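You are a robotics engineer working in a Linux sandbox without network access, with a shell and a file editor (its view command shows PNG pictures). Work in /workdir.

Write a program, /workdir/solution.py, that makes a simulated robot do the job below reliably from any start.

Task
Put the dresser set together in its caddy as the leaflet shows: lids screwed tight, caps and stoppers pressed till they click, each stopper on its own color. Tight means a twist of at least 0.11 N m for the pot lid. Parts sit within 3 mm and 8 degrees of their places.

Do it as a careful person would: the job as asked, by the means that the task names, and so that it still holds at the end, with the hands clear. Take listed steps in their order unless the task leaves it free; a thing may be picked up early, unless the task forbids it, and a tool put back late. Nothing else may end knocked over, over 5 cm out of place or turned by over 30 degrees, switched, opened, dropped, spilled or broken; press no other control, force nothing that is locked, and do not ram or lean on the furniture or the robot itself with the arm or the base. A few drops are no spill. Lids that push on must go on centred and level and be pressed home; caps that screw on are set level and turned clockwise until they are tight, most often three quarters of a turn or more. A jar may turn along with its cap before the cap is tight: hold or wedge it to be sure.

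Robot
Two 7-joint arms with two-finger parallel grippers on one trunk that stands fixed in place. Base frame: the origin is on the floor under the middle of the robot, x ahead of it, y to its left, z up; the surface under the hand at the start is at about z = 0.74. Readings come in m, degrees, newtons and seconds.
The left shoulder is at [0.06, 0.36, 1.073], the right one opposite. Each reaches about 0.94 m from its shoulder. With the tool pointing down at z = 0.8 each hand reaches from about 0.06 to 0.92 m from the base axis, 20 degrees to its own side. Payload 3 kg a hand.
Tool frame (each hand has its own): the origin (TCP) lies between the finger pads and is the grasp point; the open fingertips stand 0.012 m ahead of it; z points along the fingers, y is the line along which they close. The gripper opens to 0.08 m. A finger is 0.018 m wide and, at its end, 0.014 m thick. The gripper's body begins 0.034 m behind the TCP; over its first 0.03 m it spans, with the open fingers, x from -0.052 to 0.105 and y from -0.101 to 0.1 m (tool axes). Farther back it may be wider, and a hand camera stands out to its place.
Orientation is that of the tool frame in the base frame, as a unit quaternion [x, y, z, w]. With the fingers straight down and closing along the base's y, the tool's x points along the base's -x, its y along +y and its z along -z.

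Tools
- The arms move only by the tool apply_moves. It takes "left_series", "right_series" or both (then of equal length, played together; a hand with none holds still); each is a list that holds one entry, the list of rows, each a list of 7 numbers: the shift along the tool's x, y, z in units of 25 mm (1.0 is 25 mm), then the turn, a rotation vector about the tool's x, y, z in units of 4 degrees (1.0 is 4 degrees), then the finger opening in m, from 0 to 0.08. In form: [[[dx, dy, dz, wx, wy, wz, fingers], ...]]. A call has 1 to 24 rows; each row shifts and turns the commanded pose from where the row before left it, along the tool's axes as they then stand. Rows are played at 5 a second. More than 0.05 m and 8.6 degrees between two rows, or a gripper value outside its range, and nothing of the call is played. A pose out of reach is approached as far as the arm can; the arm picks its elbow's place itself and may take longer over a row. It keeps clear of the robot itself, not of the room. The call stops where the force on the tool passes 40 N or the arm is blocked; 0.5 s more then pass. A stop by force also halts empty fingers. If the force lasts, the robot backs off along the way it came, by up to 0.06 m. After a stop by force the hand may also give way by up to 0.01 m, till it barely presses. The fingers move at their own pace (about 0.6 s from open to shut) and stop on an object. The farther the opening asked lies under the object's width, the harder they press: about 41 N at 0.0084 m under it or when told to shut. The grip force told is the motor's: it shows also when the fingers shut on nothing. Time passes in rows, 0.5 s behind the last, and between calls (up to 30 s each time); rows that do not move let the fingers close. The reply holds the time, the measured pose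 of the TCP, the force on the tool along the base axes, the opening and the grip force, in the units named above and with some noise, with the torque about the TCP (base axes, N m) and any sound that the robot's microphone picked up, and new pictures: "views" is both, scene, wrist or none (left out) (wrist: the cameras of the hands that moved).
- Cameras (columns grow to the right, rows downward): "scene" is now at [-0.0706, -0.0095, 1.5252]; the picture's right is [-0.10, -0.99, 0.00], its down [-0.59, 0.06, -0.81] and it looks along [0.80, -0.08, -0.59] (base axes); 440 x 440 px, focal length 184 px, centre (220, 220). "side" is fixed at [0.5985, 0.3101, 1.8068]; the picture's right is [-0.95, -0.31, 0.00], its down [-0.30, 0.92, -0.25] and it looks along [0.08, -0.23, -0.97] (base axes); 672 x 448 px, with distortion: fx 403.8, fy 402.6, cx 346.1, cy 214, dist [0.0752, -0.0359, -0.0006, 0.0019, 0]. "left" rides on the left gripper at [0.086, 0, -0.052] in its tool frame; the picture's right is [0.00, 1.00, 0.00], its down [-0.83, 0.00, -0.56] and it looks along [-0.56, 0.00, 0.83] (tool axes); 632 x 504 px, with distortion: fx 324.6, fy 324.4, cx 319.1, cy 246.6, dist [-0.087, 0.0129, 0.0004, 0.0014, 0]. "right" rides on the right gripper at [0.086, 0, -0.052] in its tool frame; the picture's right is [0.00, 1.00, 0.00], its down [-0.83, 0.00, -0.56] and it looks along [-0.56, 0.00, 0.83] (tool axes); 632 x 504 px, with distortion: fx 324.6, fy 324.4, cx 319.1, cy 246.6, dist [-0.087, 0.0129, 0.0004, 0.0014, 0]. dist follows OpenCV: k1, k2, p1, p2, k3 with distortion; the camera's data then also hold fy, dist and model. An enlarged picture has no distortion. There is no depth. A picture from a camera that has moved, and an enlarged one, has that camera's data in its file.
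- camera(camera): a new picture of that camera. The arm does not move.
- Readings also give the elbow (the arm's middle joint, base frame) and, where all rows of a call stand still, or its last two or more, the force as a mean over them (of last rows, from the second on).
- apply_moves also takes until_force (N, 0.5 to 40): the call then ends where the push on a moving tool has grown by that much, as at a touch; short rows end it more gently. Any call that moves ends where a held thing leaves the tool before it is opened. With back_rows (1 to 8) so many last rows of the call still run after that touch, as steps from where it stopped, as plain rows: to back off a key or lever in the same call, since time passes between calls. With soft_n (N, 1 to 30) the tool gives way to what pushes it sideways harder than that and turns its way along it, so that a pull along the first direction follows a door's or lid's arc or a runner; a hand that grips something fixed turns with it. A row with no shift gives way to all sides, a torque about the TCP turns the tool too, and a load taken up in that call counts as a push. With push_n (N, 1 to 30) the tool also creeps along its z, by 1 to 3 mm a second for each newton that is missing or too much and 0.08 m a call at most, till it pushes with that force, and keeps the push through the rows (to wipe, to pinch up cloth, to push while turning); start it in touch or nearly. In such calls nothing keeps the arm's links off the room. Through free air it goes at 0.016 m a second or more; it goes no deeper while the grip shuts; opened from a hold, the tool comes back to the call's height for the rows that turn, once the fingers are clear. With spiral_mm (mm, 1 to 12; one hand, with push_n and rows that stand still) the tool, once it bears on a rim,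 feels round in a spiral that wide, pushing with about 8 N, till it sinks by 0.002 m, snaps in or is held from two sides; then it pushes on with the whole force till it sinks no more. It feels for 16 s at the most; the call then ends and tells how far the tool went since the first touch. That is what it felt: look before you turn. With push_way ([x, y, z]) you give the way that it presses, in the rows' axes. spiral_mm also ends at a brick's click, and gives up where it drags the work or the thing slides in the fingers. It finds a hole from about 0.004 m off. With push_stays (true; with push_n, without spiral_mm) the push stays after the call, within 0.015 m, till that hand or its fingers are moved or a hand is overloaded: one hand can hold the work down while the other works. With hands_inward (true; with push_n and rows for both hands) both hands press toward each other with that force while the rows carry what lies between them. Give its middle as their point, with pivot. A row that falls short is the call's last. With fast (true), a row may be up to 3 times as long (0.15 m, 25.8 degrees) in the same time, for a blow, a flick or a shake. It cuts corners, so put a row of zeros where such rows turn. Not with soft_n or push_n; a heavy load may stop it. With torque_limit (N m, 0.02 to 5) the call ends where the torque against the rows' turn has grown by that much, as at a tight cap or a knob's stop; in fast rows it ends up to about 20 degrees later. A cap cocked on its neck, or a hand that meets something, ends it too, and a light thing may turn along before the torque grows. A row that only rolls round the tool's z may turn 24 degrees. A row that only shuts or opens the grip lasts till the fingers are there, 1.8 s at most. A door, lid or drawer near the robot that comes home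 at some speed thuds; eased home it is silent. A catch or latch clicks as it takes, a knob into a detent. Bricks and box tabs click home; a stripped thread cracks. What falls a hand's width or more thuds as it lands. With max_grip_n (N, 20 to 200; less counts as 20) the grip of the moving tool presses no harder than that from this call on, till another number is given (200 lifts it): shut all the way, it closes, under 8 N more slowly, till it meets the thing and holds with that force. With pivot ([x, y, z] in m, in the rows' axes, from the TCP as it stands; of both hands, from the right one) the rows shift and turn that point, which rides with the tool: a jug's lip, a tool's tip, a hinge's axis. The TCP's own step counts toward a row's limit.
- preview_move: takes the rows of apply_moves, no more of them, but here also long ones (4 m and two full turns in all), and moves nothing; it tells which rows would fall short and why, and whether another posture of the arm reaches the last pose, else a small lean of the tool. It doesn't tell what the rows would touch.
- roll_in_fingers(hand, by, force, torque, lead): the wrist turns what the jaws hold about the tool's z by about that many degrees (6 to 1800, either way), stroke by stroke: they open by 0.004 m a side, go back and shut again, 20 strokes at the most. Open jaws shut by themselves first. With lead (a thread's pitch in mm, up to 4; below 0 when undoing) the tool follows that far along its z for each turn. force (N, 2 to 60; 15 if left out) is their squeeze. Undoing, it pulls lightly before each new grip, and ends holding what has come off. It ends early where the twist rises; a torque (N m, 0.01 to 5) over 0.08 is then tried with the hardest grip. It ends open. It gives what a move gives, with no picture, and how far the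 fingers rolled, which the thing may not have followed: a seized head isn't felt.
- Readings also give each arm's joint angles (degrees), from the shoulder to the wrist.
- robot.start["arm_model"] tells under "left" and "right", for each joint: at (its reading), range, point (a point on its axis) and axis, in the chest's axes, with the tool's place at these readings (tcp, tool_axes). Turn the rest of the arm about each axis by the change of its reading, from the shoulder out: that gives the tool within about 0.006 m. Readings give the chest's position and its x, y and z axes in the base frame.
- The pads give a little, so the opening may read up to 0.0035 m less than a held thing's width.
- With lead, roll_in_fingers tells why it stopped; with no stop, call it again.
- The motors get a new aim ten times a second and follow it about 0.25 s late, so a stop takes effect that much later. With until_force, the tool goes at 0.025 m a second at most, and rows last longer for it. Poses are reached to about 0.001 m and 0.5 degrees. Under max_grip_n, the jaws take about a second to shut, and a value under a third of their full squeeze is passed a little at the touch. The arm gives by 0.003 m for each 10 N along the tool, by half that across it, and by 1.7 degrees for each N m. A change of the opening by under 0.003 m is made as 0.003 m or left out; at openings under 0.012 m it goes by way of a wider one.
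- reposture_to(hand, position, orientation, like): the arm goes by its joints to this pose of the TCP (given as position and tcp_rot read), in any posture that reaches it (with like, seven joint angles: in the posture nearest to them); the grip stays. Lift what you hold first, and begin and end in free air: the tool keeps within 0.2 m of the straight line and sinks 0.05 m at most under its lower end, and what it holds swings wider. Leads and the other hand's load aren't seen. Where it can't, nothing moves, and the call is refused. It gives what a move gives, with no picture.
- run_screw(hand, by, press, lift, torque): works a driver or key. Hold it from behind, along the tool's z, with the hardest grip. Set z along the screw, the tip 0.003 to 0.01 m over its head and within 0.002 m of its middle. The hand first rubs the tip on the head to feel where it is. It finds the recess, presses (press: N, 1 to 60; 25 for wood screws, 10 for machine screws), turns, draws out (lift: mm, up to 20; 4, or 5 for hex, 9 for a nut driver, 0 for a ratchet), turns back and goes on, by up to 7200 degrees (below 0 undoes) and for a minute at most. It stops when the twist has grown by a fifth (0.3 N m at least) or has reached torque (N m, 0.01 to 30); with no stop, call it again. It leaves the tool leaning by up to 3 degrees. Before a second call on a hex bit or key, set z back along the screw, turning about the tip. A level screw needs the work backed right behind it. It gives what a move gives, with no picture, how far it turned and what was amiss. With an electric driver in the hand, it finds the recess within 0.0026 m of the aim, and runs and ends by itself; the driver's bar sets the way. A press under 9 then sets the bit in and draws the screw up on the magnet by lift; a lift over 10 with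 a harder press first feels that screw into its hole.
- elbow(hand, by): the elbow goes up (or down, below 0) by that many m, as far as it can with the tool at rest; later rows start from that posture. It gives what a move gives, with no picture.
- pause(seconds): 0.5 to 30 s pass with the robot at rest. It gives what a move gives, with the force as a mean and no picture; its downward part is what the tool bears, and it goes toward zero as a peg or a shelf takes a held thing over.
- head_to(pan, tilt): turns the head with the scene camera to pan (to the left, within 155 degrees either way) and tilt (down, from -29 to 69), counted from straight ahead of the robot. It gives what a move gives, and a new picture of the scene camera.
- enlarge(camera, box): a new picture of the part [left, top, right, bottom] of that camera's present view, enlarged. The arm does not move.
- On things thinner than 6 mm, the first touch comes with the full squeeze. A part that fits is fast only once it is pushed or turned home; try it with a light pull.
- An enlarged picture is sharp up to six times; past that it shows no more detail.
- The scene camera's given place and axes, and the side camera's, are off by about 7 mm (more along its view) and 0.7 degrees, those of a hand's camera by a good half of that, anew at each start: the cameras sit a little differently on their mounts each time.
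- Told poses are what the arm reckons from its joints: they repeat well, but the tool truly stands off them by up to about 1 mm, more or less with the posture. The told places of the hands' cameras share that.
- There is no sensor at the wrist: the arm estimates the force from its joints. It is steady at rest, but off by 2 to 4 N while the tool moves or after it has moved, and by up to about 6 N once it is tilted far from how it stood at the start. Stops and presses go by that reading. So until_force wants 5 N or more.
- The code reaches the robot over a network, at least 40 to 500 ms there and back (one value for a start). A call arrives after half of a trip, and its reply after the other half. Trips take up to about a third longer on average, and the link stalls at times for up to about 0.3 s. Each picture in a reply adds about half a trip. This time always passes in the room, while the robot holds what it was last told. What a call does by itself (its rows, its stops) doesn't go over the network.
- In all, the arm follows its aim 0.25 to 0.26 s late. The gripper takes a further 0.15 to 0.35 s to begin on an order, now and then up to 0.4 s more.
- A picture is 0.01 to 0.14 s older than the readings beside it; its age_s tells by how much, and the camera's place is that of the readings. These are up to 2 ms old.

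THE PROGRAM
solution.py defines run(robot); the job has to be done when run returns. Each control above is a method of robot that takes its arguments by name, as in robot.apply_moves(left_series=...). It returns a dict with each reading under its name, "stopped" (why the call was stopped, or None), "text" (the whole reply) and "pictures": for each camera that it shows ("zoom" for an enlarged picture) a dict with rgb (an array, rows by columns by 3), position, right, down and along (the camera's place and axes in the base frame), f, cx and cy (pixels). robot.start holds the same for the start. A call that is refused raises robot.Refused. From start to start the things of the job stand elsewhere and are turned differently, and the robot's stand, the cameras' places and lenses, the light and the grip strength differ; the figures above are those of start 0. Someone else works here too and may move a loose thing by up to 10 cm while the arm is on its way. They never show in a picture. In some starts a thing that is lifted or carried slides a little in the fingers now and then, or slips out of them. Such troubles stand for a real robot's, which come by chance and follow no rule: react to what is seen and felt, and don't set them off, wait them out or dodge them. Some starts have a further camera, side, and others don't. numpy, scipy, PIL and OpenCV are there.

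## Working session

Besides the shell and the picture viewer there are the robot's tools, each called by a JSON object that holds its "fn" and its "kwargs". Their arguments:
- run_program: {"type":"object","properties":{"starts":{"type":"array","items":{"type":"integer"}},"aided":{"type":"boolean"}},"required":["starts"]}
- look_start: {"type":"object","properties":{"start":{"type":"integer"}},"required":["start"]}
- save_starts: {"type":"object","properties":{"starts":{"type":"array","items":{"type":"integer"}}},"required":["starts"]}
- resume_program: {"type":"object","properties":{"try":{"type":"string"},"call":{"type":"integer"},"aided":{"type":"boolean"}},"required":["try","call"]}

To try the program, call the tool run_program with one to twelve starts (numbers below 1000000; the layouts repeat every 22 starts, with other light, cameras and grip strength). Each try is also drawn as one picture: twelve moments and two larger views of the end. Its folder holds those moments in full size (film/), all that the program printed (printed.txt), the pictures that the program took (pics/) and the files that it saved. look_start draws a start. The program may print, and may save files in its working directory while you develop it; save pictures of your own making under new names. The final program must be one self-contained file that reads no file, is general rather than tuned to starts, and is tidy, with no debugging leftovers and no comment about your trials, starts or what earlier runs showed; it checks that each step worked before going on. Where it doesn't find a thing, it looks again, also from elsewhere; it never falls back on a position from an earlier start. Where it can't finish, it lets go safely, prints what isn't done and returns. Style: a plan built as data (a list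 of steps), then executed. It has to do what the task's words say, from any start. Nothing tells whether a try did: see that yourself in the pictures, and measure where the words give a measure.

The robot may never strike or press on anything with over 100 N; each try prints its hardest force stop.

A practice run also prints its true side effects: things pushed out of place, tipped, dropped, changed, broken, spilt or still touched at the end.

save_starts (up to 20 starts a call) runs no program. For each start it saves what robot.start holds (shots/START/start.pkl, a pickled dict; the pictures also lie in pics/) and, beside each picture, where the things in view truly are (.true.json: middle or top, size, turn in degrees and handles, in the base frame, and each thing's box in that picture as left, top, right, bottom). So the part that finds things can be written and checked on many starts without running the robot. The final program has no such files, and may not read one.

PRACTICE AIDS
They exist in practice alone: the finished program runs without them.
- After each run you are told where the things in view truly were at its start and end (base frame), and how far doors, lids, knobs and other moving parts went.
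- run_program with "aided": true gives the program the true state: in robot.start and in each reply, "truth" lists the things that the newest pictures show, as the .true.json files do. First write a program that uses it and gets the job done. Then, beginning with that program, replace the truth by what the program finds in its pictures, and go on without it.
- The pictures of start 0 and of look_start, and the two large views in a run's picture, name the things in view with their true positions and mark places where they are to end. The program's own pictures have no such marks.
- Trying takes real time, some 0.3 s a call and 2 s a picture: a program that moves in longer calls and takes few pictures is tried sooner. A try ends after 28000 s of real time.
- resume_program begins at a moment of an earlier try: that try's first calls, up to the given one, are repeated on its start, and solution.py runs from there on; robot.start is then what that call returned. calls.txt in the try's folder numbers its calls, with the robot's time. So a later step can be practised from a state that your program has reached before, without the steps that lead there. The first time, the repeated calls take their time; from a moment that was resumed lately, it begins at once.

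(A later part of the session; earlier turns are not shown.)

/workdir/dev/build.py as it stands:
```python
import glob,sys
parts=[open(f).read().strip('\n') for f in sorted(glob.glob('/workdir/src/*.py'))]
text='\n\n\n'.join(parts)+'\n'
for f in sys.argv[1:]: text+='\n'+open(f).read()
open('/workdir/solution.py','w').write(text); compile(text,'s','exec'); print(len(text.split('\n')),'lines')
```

```bash
cd /workdir; cp /tmp/solution_final_040.py solution.py; grep -n "MISHAP\|SLID" runs/041_start109/log.txt runs/041_start112/log.txt | cut -c1-200; echo; awk '/===== set green bottle/{f=1} f{print; n++} n>22{exit}' runs/041_start109/log.txt | cut -c1-330; echo; awk '/===== set left pot/{f=1} f{print; n++} n>22{exit}' runs/041_start112/log.txt | cut -c1-330
```

```text
===== set green bottle [108] t=417.3
  ROUTE green bottle left cost 7.4 h 48 w 50.0 pick (786.8,226.0,788.2|-34.3,145.0) place (784.4,-72.2,796.2|8.0,145.0) goal (784.4,-72.2,748.0|98.0,0.0) last True 0.6s
    [109] t=422.9 right (400.6,-505.0,1001.9|180.0,179.7) F[ 0.  -0.4 -2.1] T[ 0.9  0.6 -0.1]e-1 g64.3/0.0 j7 -9.1 el [ -2.89 -41.18 138.28] []
    [110] t=428.5 left (786.4,225.4,876.8|-34.4,144.7) F[-1.1  0.1 -1.2] T[ 0.  -2.6 -2.6]e-1 g58.2/0.0 j7 98.1 el [ 27.3   13.29 117.19] []
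    view 46 left call 110 t=428.5 tool (786.4,225.4,876.8|-34.3,144.9)
      follow green bottle d=[0.79 0.6  0.  ] -> (787.6,226.6,740.0|56.8,0.0) seen 1.00 edges 0.87 paint 0.50
      follow pink bottle d=[-0.48 -0.82  0.  ] -> (854.6,299.8,740.0|-16.5,0.0) seen 1.00 edges 0.94 paint 0.75
    [111] t=430.7 left (788.3,225.9,831.9|-33.0,145.0) F[-1.1  1.5  1.1] T[ 0.3 -1.2 -2.8]e-1 g58.2/0.2 j7 97.6 el [ 28.19  13.2  114.7 ] []
    [112] t=431.8 left (788.3,226.1,831.6|-33.0,145.1) F[-1.3  1.7  1.2] T[ 0.3 -1.6 -2.6]e-1 g58.2/0.0 j7 97.6 el [ 28.19  13.2  114.7 ] []
    view 47 left call 112 t=431.8 tool (788.3,226.1,831.6|-33.0,145.3)
      follow green bottle d=[0.27 0.17 0.  ] -> (787.8,226.8,740.0|57.4,0.0) seen 1.00 edges 0.91 paint 0.43
    [113] t=435.1 left (788.2,226.9,788.6|-32.8,144.8) F[ 0. -1.  1.] T[ 3.1 -1.8 -2.3]e-1 g58.2/0.0 j7 95.2 el [ 29.21  13.61 112.41] []
    [114] t=436.9 left (788.0,226.6,788.8|-32.9,144.3) F[-0.4 -1.6  1.2] T[ 3.  -2.4 -2.6]e-1 g50.0/17.0 j7 94.6 el [ 29.12  13.49 112.4 ] []
    [115] t=438.5 left (788.2,225.8,808.3|-32.9,144.4) F[-0.7  0.6 -1.9] T[ 1.5 -2.5 -4.3]e-1 g50.0/16.7 j7 95.7 el [ 28.7   13.4  113.51] []
    [116] t=444.4 left (787.2,66.8,849.3|153.8,146.3) F[-1.8  1.2 -0.9] T[-0.6 -3.5 -4.2]e-1 g50.0/17.2 j7 -42.6 el [ 22.61   7.92 108.4 ] []
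    [117] t=449.5 left (786.0,-71.8,835.9|8.0,144.6) F[-1.9  1.2 -0.4] T[ 1.  -3.1 -4.1]e-1 g50.0/16.8 j7 -151.4 el [ 24.79   9.39 105.53] []
    view 48 left call 117 t=449.5 tool (786.0,-71.8,835.9|7.9,144.8)
      held d=[-0.8  -0.01  0.44] rot=[-0.14  0.11  0.27] -> (785.0,-72.0,786.3|97.8,0.4) seen 0.80 edges 0.95 paint 0.39 
      follow caddy d=[ 0.45 -0.81 -1.22] -> (740.3,6.5,738.8|-82.1,0.0) seen 0.35 edges 0.96 paint 0.85
    [118] t=451.7 left (784.8,-73.0,817.2|7.8,144.0) F[-2.   0.6  0.4] T[ 1.5 -3.6 -3.6]e-1 g50.0/17.1 j7 -149.8 el [ 25.     9.58 104.4 ] []
    [119] t=453.0 left (784.9,-73.1,816.8|7.8,144.0) F[-2.   0.5  0.3] T[ 1.4 -3.4 -3.6]e-1 g50.0/17.0 j7 -149.8 el [ 25.09   9.61 104.4 ] []
    view 49 left call 119 t=453.0 tool (784.9,-73.1,816.8|7.8,144.3)
      held d=[-0.88  0.13  0.51] rot=[-0.29  0.14  0.06] -> (784.4,-73.2,767.1|98.0,0.2) seen 0.80 edges 0.95 paint 0.38 

===== set left pot [21] t=73.4
  ROUTE left pot left cost 4.5 h 28 w 44.0 pick (741.9,359.7,768.0|-165.4,180.0) place (727.8,77.8,776.0|170.8,180.0) goal (727.8,77.8,748.0|-9.2,0.0) last True 0.1s
    [22] t=78.0 left (741.2,359.1,874.4|-165.4,179.7) F[-0.1 -1.4 -3. ] T[ 2.3 -1.7  1.5]e-1 g51.9/0.0 j7 29.5 el [ 31.4   43.6  126.39] []
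    view 15 left call 22 t=78.0 tool (741.2,359.1,874.4|-165.4,179.8)
      follow left pot d=[1.29 0.21 0.  ] -> (743.2,359.9,740.0|14.9,0.0) seen 1.00 edges 0.85 paint 0.68
      follow right pot d=[ 0.96 -0.34  0.  ] -> (724.5,225.4,740.0|-17.0,0.0) seen 1.00 edges 0.94 paint 0.54
      follow green bottle d=[ 3.88 -0.28  0.  ] -> (793.0,213.4,740.0|118.1,0.0) seen 0.83 edges 0.54 paint 0.78
      follow blue bottle unseen
    [23] t=80.1 left (743.4,359.8,800.6|-164.9,179.7) F[ 0.  -1.  -1.9] T[ 0.8 -1.7  0.3]e-1 g51.9/0.1 j7 32.2 el [ 33.7   44.11 122.5 ] []
    [24] t=81.0 left (743.3,359.7,800.9|-164.9,179.7) F[ 0.9 -0.7 -2.2] T[ 0.4 -0.7  0.4]e-1 g51.9/0.0 j7 32.3 el [ 33.71  44.09 122.62] []
    view 16 left call 24 t=81.0 tool (743.3,359.7,800.9|-164.9,179.8)
      follow left pot d=[0.5  0.09 0.  ] -> (743.7,360.0,740.0|14.9,0.0) seen 1.00 edges 0.92 paint 0.44
    [25] t=83.3 left (743.8,359.4,768.4|-164.9,179.6) F[ 0.3  0.5 -1.1] T[ 0.5  0.9 -1.3]e-1 g51.9/0.0 j7 32.2 el [ 34.69  44.1  120.59] []
    [26] t=84.9 left (744.0,359.3,768.5|-164.9,179.6) F[ 1.7 -1.3 -1.5] T[ 1.8  2.7 -1.2]e-1 g43.8/17.2 j7 32.2 el [ 34.69  44.1  120.59] []
    [27] t=86.3 left (744.6,359.0,788.8|-164.9,179.6) F[-0.4  0.5 -3.2] T[ 0.5 -1.4  0.1]e-1 g43.8/16.6 j7 31.7 el [ 34.2   43.98 121.69] []
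    [28] t=89.7 left (726.7,78.4,816.1|170.7,179.7) F[ 0.4 -0.8 -2.4] T[ 2.3  0.  -0.2]e-1 g43.8/17.1 j7 30.3 el [ 36.09  32.52 119.4 ] []
    view 17 left call 28 t=89.7 tool (726.7,78.4,816.1|170.7,179.6)
      held d=[ 0.1  -0.02 -0.38] rot=[ 0.08  0.43 -0.24] -> (726.4,78.3,788.0|-9.2,0.3) seen 0.87 edges 0.94 paint 0.45 
      follow caddy d=[0.84 0.13 0.11] -> (749.5,-18.7,740.1|-99.1,0.0) seen 0.45 edges 0.96 paint 0.76
    [29] t=91.5 left (728.4,77.9,795.9|170.7,179.5) F[ 0.4  0.8 -2.3] T[0.2 0.9 0.6]e-1 g43.8/16.4 j7 30.6 el [ 36.51  32.19 118.2 ] []
    [30] t=92.3 left (728.5,77.8,795.6|170.7,179.5) F[ 0.4  0.5 -1.4] T[0.2 0.8 0.7]e-1 g43.8/17.0 j7 30.6 el [ 36.51  32.19 118.2 ] []
    view 18 left call 30 t=92.3 tool (728.5,77.8,795.6|170.7,179.6)
      held d=[-0.07 -0.04 -0.31] rot=[ 0.14  0.38 -0.21] -> (728.6,77.7,767.4|-9.2,0.2) seen 0.87 edges 0.98 paint 0.21 
```

```bash
cd /workdir; cat > solution.py <<'E'
def run(robot):
    print({k: v for k, v in robot.start.items() if k in ("time", "stopped", "heard", "left_position", "left_opening", "left_grasp_force", "left_ft_force")})
E
sed -n 20,36p runs/040_start112/calls.txt | tr '\n' ';'
```

```text
20 72.4 s apply_moves;21 77.0 s apply_moves;22 79.1 s apply_moves;23 79.9 s apply_moves;24 82.2 s apply_moves;25 83.8 s apply_moves;26 85.3 s apply_moves;27 86.3 s apply_moves;28 87.7 s apply_moves;29 89.9 s apply_moves;30 95.4 s apply_moves;31 98.7 s apply_moves;32 106.9 s apply_moves;33 109.0 s apply_moves;34 109.8 s apply_moves;35 112.0 s apply_moves;36 113.5 s apply_moves;
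```

{"fn": "resume_program", "kwargs": {"try": "040_start109", "call": 110}}

```text
start 109: the program ran to its end; ended at 436 s after 0 calls; force stops 0; side effects: none; picture: runs/042_start109/film.png
truly, at the start (base frame, m): dresser caddy middle [0.741, 0.007, 0.764], turned -82.0 degrees; scent bottle middle [0.855, 0.301, 0.775], turned -107.0 degrees; scent bottle middle [0.846, 0.41, 0.775], turned -73.0 degrees; scent bottle middle [0.788, 0.227, 0.775], turned -124.0 degrees; cream pot middle [0.619, 0.251, 0.76], turned -65.0 degrees; open lipstick middle [0.754, -0.274, 0.773], turned -116.0 degrees; cream pot middle [0.706, 0.223, 0.76], turned -84.0 degrees; open lipstick middle [0.735, -0.314, 0.773], turned -116.0 degrees; bottle stopper middle [0.649, -0.352, 0.765], turned -116.0 degrees; bottle stopper middle [0.693, -0.262, 0.765], turned -116.0 degrees; bottle stopper middle [0.671, -0.307, 0.765], turned -116.0 degrees; pot lid middle [0.853, -0.186, 0.748], turned -99.0 degrees; lipstick cap middle [0.715, -0.353, 0.763], turned -116.0 degrees; pot lid middle [0.916, -0.265, 0.748], turned -85.0 degrees; lipstick cap middle [0.696, -0.393, 0.763], turned -116.0 degrees; stopper board middle [0.698, -0.32, 0.748], turned -116.0 degrees
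truly, at the end (base frame, m): dresser caddy middle [0.741, 0.007, 0.764], turned -83.0 degrees; scent bottle middle [0.855, 0.301, 0.775], turned -107.0 degrees; scent bottle middle [0.846, 0.41, 0.775], turned -73.0 degrees; scent bottle middle [0.781, 0.312, 0.765], turned 108.0 degrees; cream pot middle [0.717, -0.089, 0.768], turned 98.0 degrees; open lipstick middle [0.754, -0.274, 0.773], turned -116.0 degrees; cream pot middle [0.695, 0.094, 0.768], turned -83.0 degrees; open lipstick middle [0.735, -0.314, 0.773], turned -116.0 degrees; bottle stopper middle [0.649, -0.352, 0.765], turned -116.0 degrees; bottle stopper middle [0.693, -0.262, 0.765], turned -116.0 degrees; bottle stopper middle [0.671, -0.307, 0.765], turned -116.0 degrees; pot lid middle [0.695, 0.094, 0.787], turned 104.0 degrees; lipstick cap middle [0.715, -0.353, 0.763], turned -116.0 degrees; pot lid middle [0.717, -0.089, 0.787], turned 72.0 degrees; lipstick cap middle [0.696, -0.393, 0.763], turned -116.0 degrees; dresser set leaflet middle [1.09, 0.084, 0.873], turned -106.0 degrees
{'stopped': 'stopped in row 5 (left hand): the held thing left the tool; the commanded pose is now the measured one', 'time': 435.7, 'left_position': [0.7867, 0.2098, 0.8488], 'left_ft_force': [-1.5, 1.0, 0.3], 'left_opening': 0.0422, 'left_grasp_force': 0.1}
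```

{"fn": "resume_program", "kwargs": {"try": "040_start109", "call": 140}}

```text
start 109: the program ran to its end; ended at 544 s after 0 calls; force stops 0; side effects: ds green is still touched; picture: runs/043_start109/film.png
truly, at the start (base frame, m): dresser caddy middle [0.741, 0.007, 0.764], turned -82.0 degrees; scent bottle middle [0.855, 0.301, 0.775], turned -107.0 degrees; scent bottle middle [0.846, 0.41, 0.775], turned -73.0 degrees; scent bottle middle [0.788, 0.227, 0.775], turned -124.0 degrees; cream pot middle [0.619, 0.251, 0.76], turned -65.0 degrees; open lipstick middle [0.754, -0.274, 0.773], turned -116.0 degrees; cream pot middle [0.706, 0.223, 0.76], turned -84.0 degrees; open lipstick middle [0.735, -0.314, 0.773], turned -116.0 degrees; bottle stopper middle [0.649, -0.352, 0.765], turned -116.0 degrees; bottle stopper middle [0.693, -0.262, 0.765], turned -116.0 degrees; bottle stopper middle [0.671, -0.307, 0.765], turned -116.0 degrees; pot lid middle [0.853, -0.186, 0.748], turned -99.0 degrees; lipstick cap middle [0.715, -0.353, 0.763], turned -116.0 degrees; pot lid middle [0.916, -0.265, 0.748], turned -85.0 degrees; lipstick cap middle [0.696, -0.393, 0.763], turned -116.0 degrees; stopper board middle [0.698, -0.32, 0.748], turned -116.0 degrees
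truly, at the end (base frame, m): dresser caddy middle [0.741, 0.007, 0.764], turned -83.0 degrees; scent bottle middle [0.855, 0.301, 0.775], turned -107.0 degrees; scent bottle middle [0.846, 0.41, 0.775], turned -73.0 degrees; scent bottle middle [0.782, -0.073, 0.824], turned 97.0 degrees; cream pot middle [0.717, -0.089, 0.768], turned 98.0 degrees; open lipstick middle [0.754, -0.274, 0.773], turned -116.0 degrees; cream pot middle [0.695, 0.094, 0.768], turned -83.0 degrees; open lipstick middle [0.735, -0.314, 0.773], turned -116.0 degrees; bottle stopper middle [0.649, -0.352, 0.765], turned -116.0 degrees; bottle stopper middle [0.693, -0.262, 0.765], turned -116.0 degrees; bottle stopper middle [0.671, -0.307, 0.765], turned -116.0 degrees; pot lid middle [0.695, 0.094, 0.787], turned 104.0 degrees; lipstick cap middle [0.715, -0.353, 0.763], turned -116.0 degrees; pot lid middle [0.717, -0.089, 0.787], turned 72.0 degrees; lipstick cap middle [0.696, -0.393, 0.763], turned -116.0 degrees; stopper board middle [0.698, -0.32, 0.748], turned -116.0 degrees
{'stopped': None, 'time': 544.2, 'left_position': [0.7809, -0.0737, 0.8373], 'left_ft_force': [-1.1, 1.2, 0.4], 'left_opening': 0.05, 'left_grasp_force': 18.7}
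```

{"fn": "resume_program", "kwargs": {"try": "040_start112", "call": 28}}

```text
start 112: the program ran to its end; ended at 88 s after 0 calls; force stops 0; side effects: none; picture: runs/044_start112/film.png
truly, at the start (base frame, m): dresser caddy middle [0.749, -0.018, 0.764], turned -99.0 degrees; scent bottle middle [0.864, 0.18, 0.775], turned -109.0 degrees; scent bottle middle [0.895, 0.34, 0.775], turned -70.0 degrees; scent bottle middle [0.792, 0.214, 0.775], turned -61.0 degrees; cream pot middle [0.724, 0.226, 0.76], turned -107.0 degrees; open lipstick middle [0.674, -0.248, 0.773], turned -81.0 degrees; cream pot middle [0.743, 0.36, 0.76], turned -75.0 degrees; open lipstick middle [0.681, -0.292, 0.773], turned -81.0 degrees; bottle stopper middle [0.633, -0.372, 0.765], turned -81.0 degrees; bottle stopper middle [0.617, -0.273, 0.765], turned -81.0 degrees; bottle stopper middle [0.625, -0.323, 0.765], turned -81.0 degrees; pot lid middle [0.811, -0.275, 0.748], turned -87.0 degrees; lipstick cap middle [0.688, -0.335, 0.763], turned -81.0 degrees; pot lid middle [0.79, -0.373, 0.748], turned -124.0 degrees; lipstick cap middle [0.695, -0.379, 0.763], turned -81.0 degrees; stopper board middle [0.655, -0.318, 0.748], turned -81.0 degrees
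truly, at the end (base frame, m): dresser caddy middle [0.749, -0.018, 0.764], turned -99.0 degrees; scent bottle middle [0.864, 0.18, 0.775], turned -109.0 degrees; scent bottle middle [0.895, 0.34, 0.775], turned -70.0 degrees; scent bottle middle [0.792, 0.214, 0.775], turned -61.0 degrees; cream pot middle [0.724, 0.226, 0.76], turned -107.0 degrees; open lipstick middle [0.674, -0.248, 0.773], turned -81.0 degrees; cream pot middle [0.744, 0.36, 0.76], turned -76.0 degrees; open lipstick middle [0.681, -0.292, 0.773], turned -81.0 degrees; bottle stopper middle [0.633, -0.372, 0.765], turned -81.0 degrees; bottle stopper middle [0.617, -0.273, 0.765], turned -81.0 degrees; bottle stopper middle [0.625, -0.323, 0.765], turned -81.0 degrees; pot lid middle [0.811, -0.275, 0.748], turned -87.0 degrees; lipstick cap middle [0.688, -0.335, 0.763], turned -81.0 degrees; pot lid middle [0.79, -0.373, 0.748], turned -124.0 degrees; lipstick cap middle [0.695, -0.379, 0.763], turned -81.0 degrees; stopper board middle [0.655, -0.318, 0.748], turned -81.0 degrees
{'stopped': None, 'time': 87.7, 'left_position': [0.7431, 0.3605, 0.8424], 'left_ft_force': [-0.6, -0.3, -0.8], 'left_opening': 0.0479, 'left_grasp_force': 0.0}
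```

```bash
cd /workdir; cp /tmp/solution_final_040.py solution.py; cmp solution.py runs/040_start112/solution.py && echo restored; ls -dt runs/* | head -4
```

```text
restored
runs/044_start112
runs/043_start109
runs/042_start109
runs/041_start109
```

```bash
cd /workdir; python dev/build.py; cmp solution.py runs/040_start112/solution.py && cmp solution.py runs/039_start100/solution.py && echo "identical to the tested file"; python -m py_compile solution.py && echo compiles; grep -nE "open\(|pickle|imwrite|truth|log\(" solution.py | head; grep -n "print(" solution.py; head -20 solution.py
```

```text
1962 lines
identical to the tested file
compiles
357:        tint = np.ptp(np.log(colours), axis=1)
364:        return np.log(np.dstack([rgb.mean(2), rgb[..., 0] / rgb[..., 1], rgb[..., 2] / rgb[..., 1]]))
674:    score = np.exp((np.log(votes + 0.02) * voting).sum(0) / np.maximum(count, 1)) * np.minimum(count - 1, 1.5)
1958:        print(f"Stopped: {trouble}")
1961:        print(f"Not done: {step.action} the {step.part}")
"""Puts the dresser set together in its caddy, in the leaflet's order.

The hand cameras find the parts by colour and measure them by fitting their outlines. The job is
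a list of steps (PLAN); each step is carried out, checked, and tried again if the check fails.
"""

import contextlib
import functools
import itertools
import math
import operator
from dataclasses import dataclass, replace

import cv2
import numpy as np
from scipy.optimize import least_squares
from scipy.spatial.transform import Rotation


# ----------------------------------------------------------------- geometry
```

View /workdir/runs/040_start109/film.png

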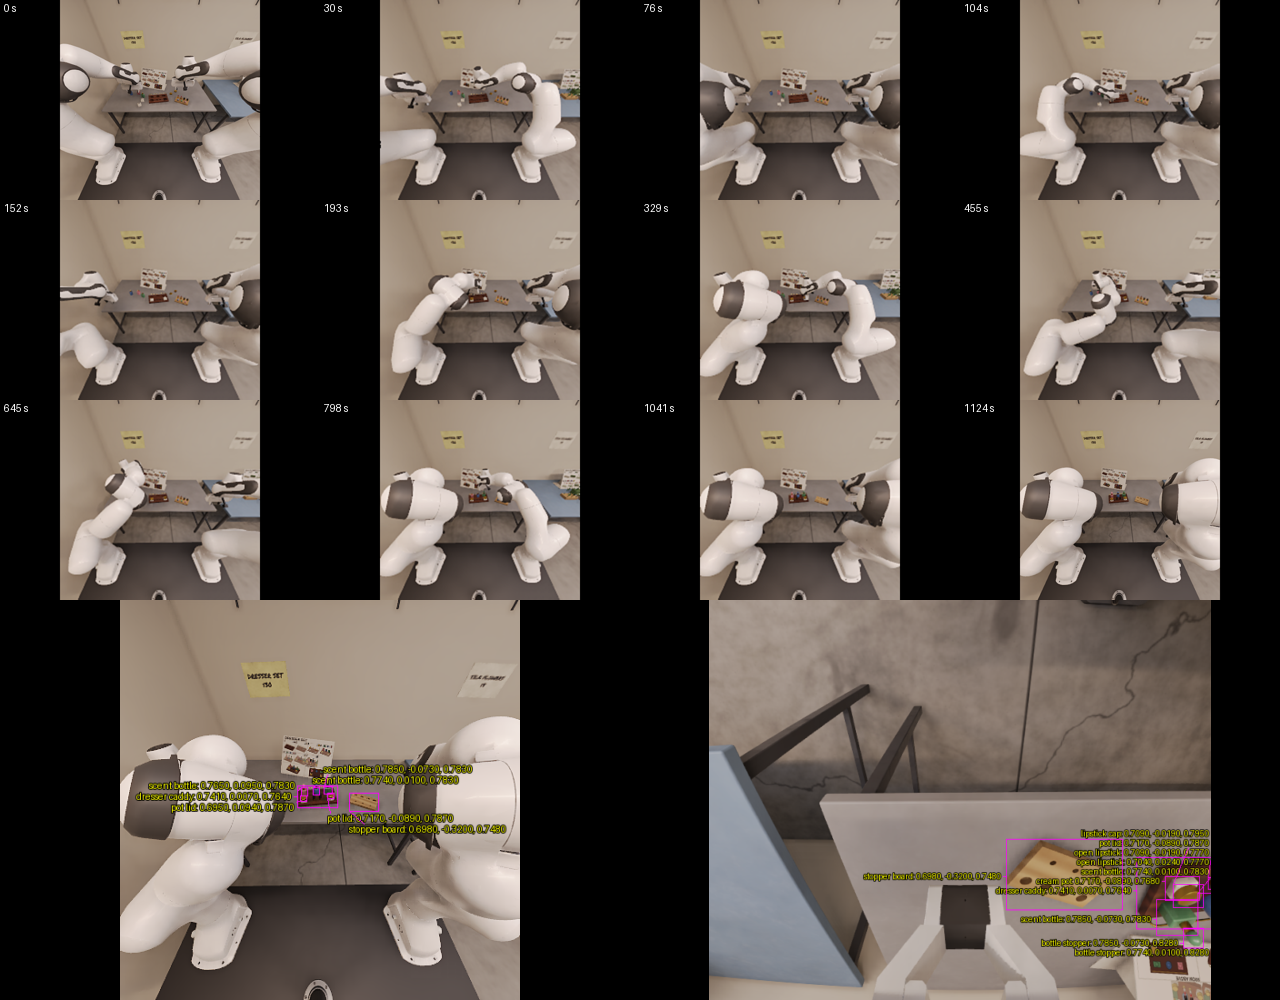

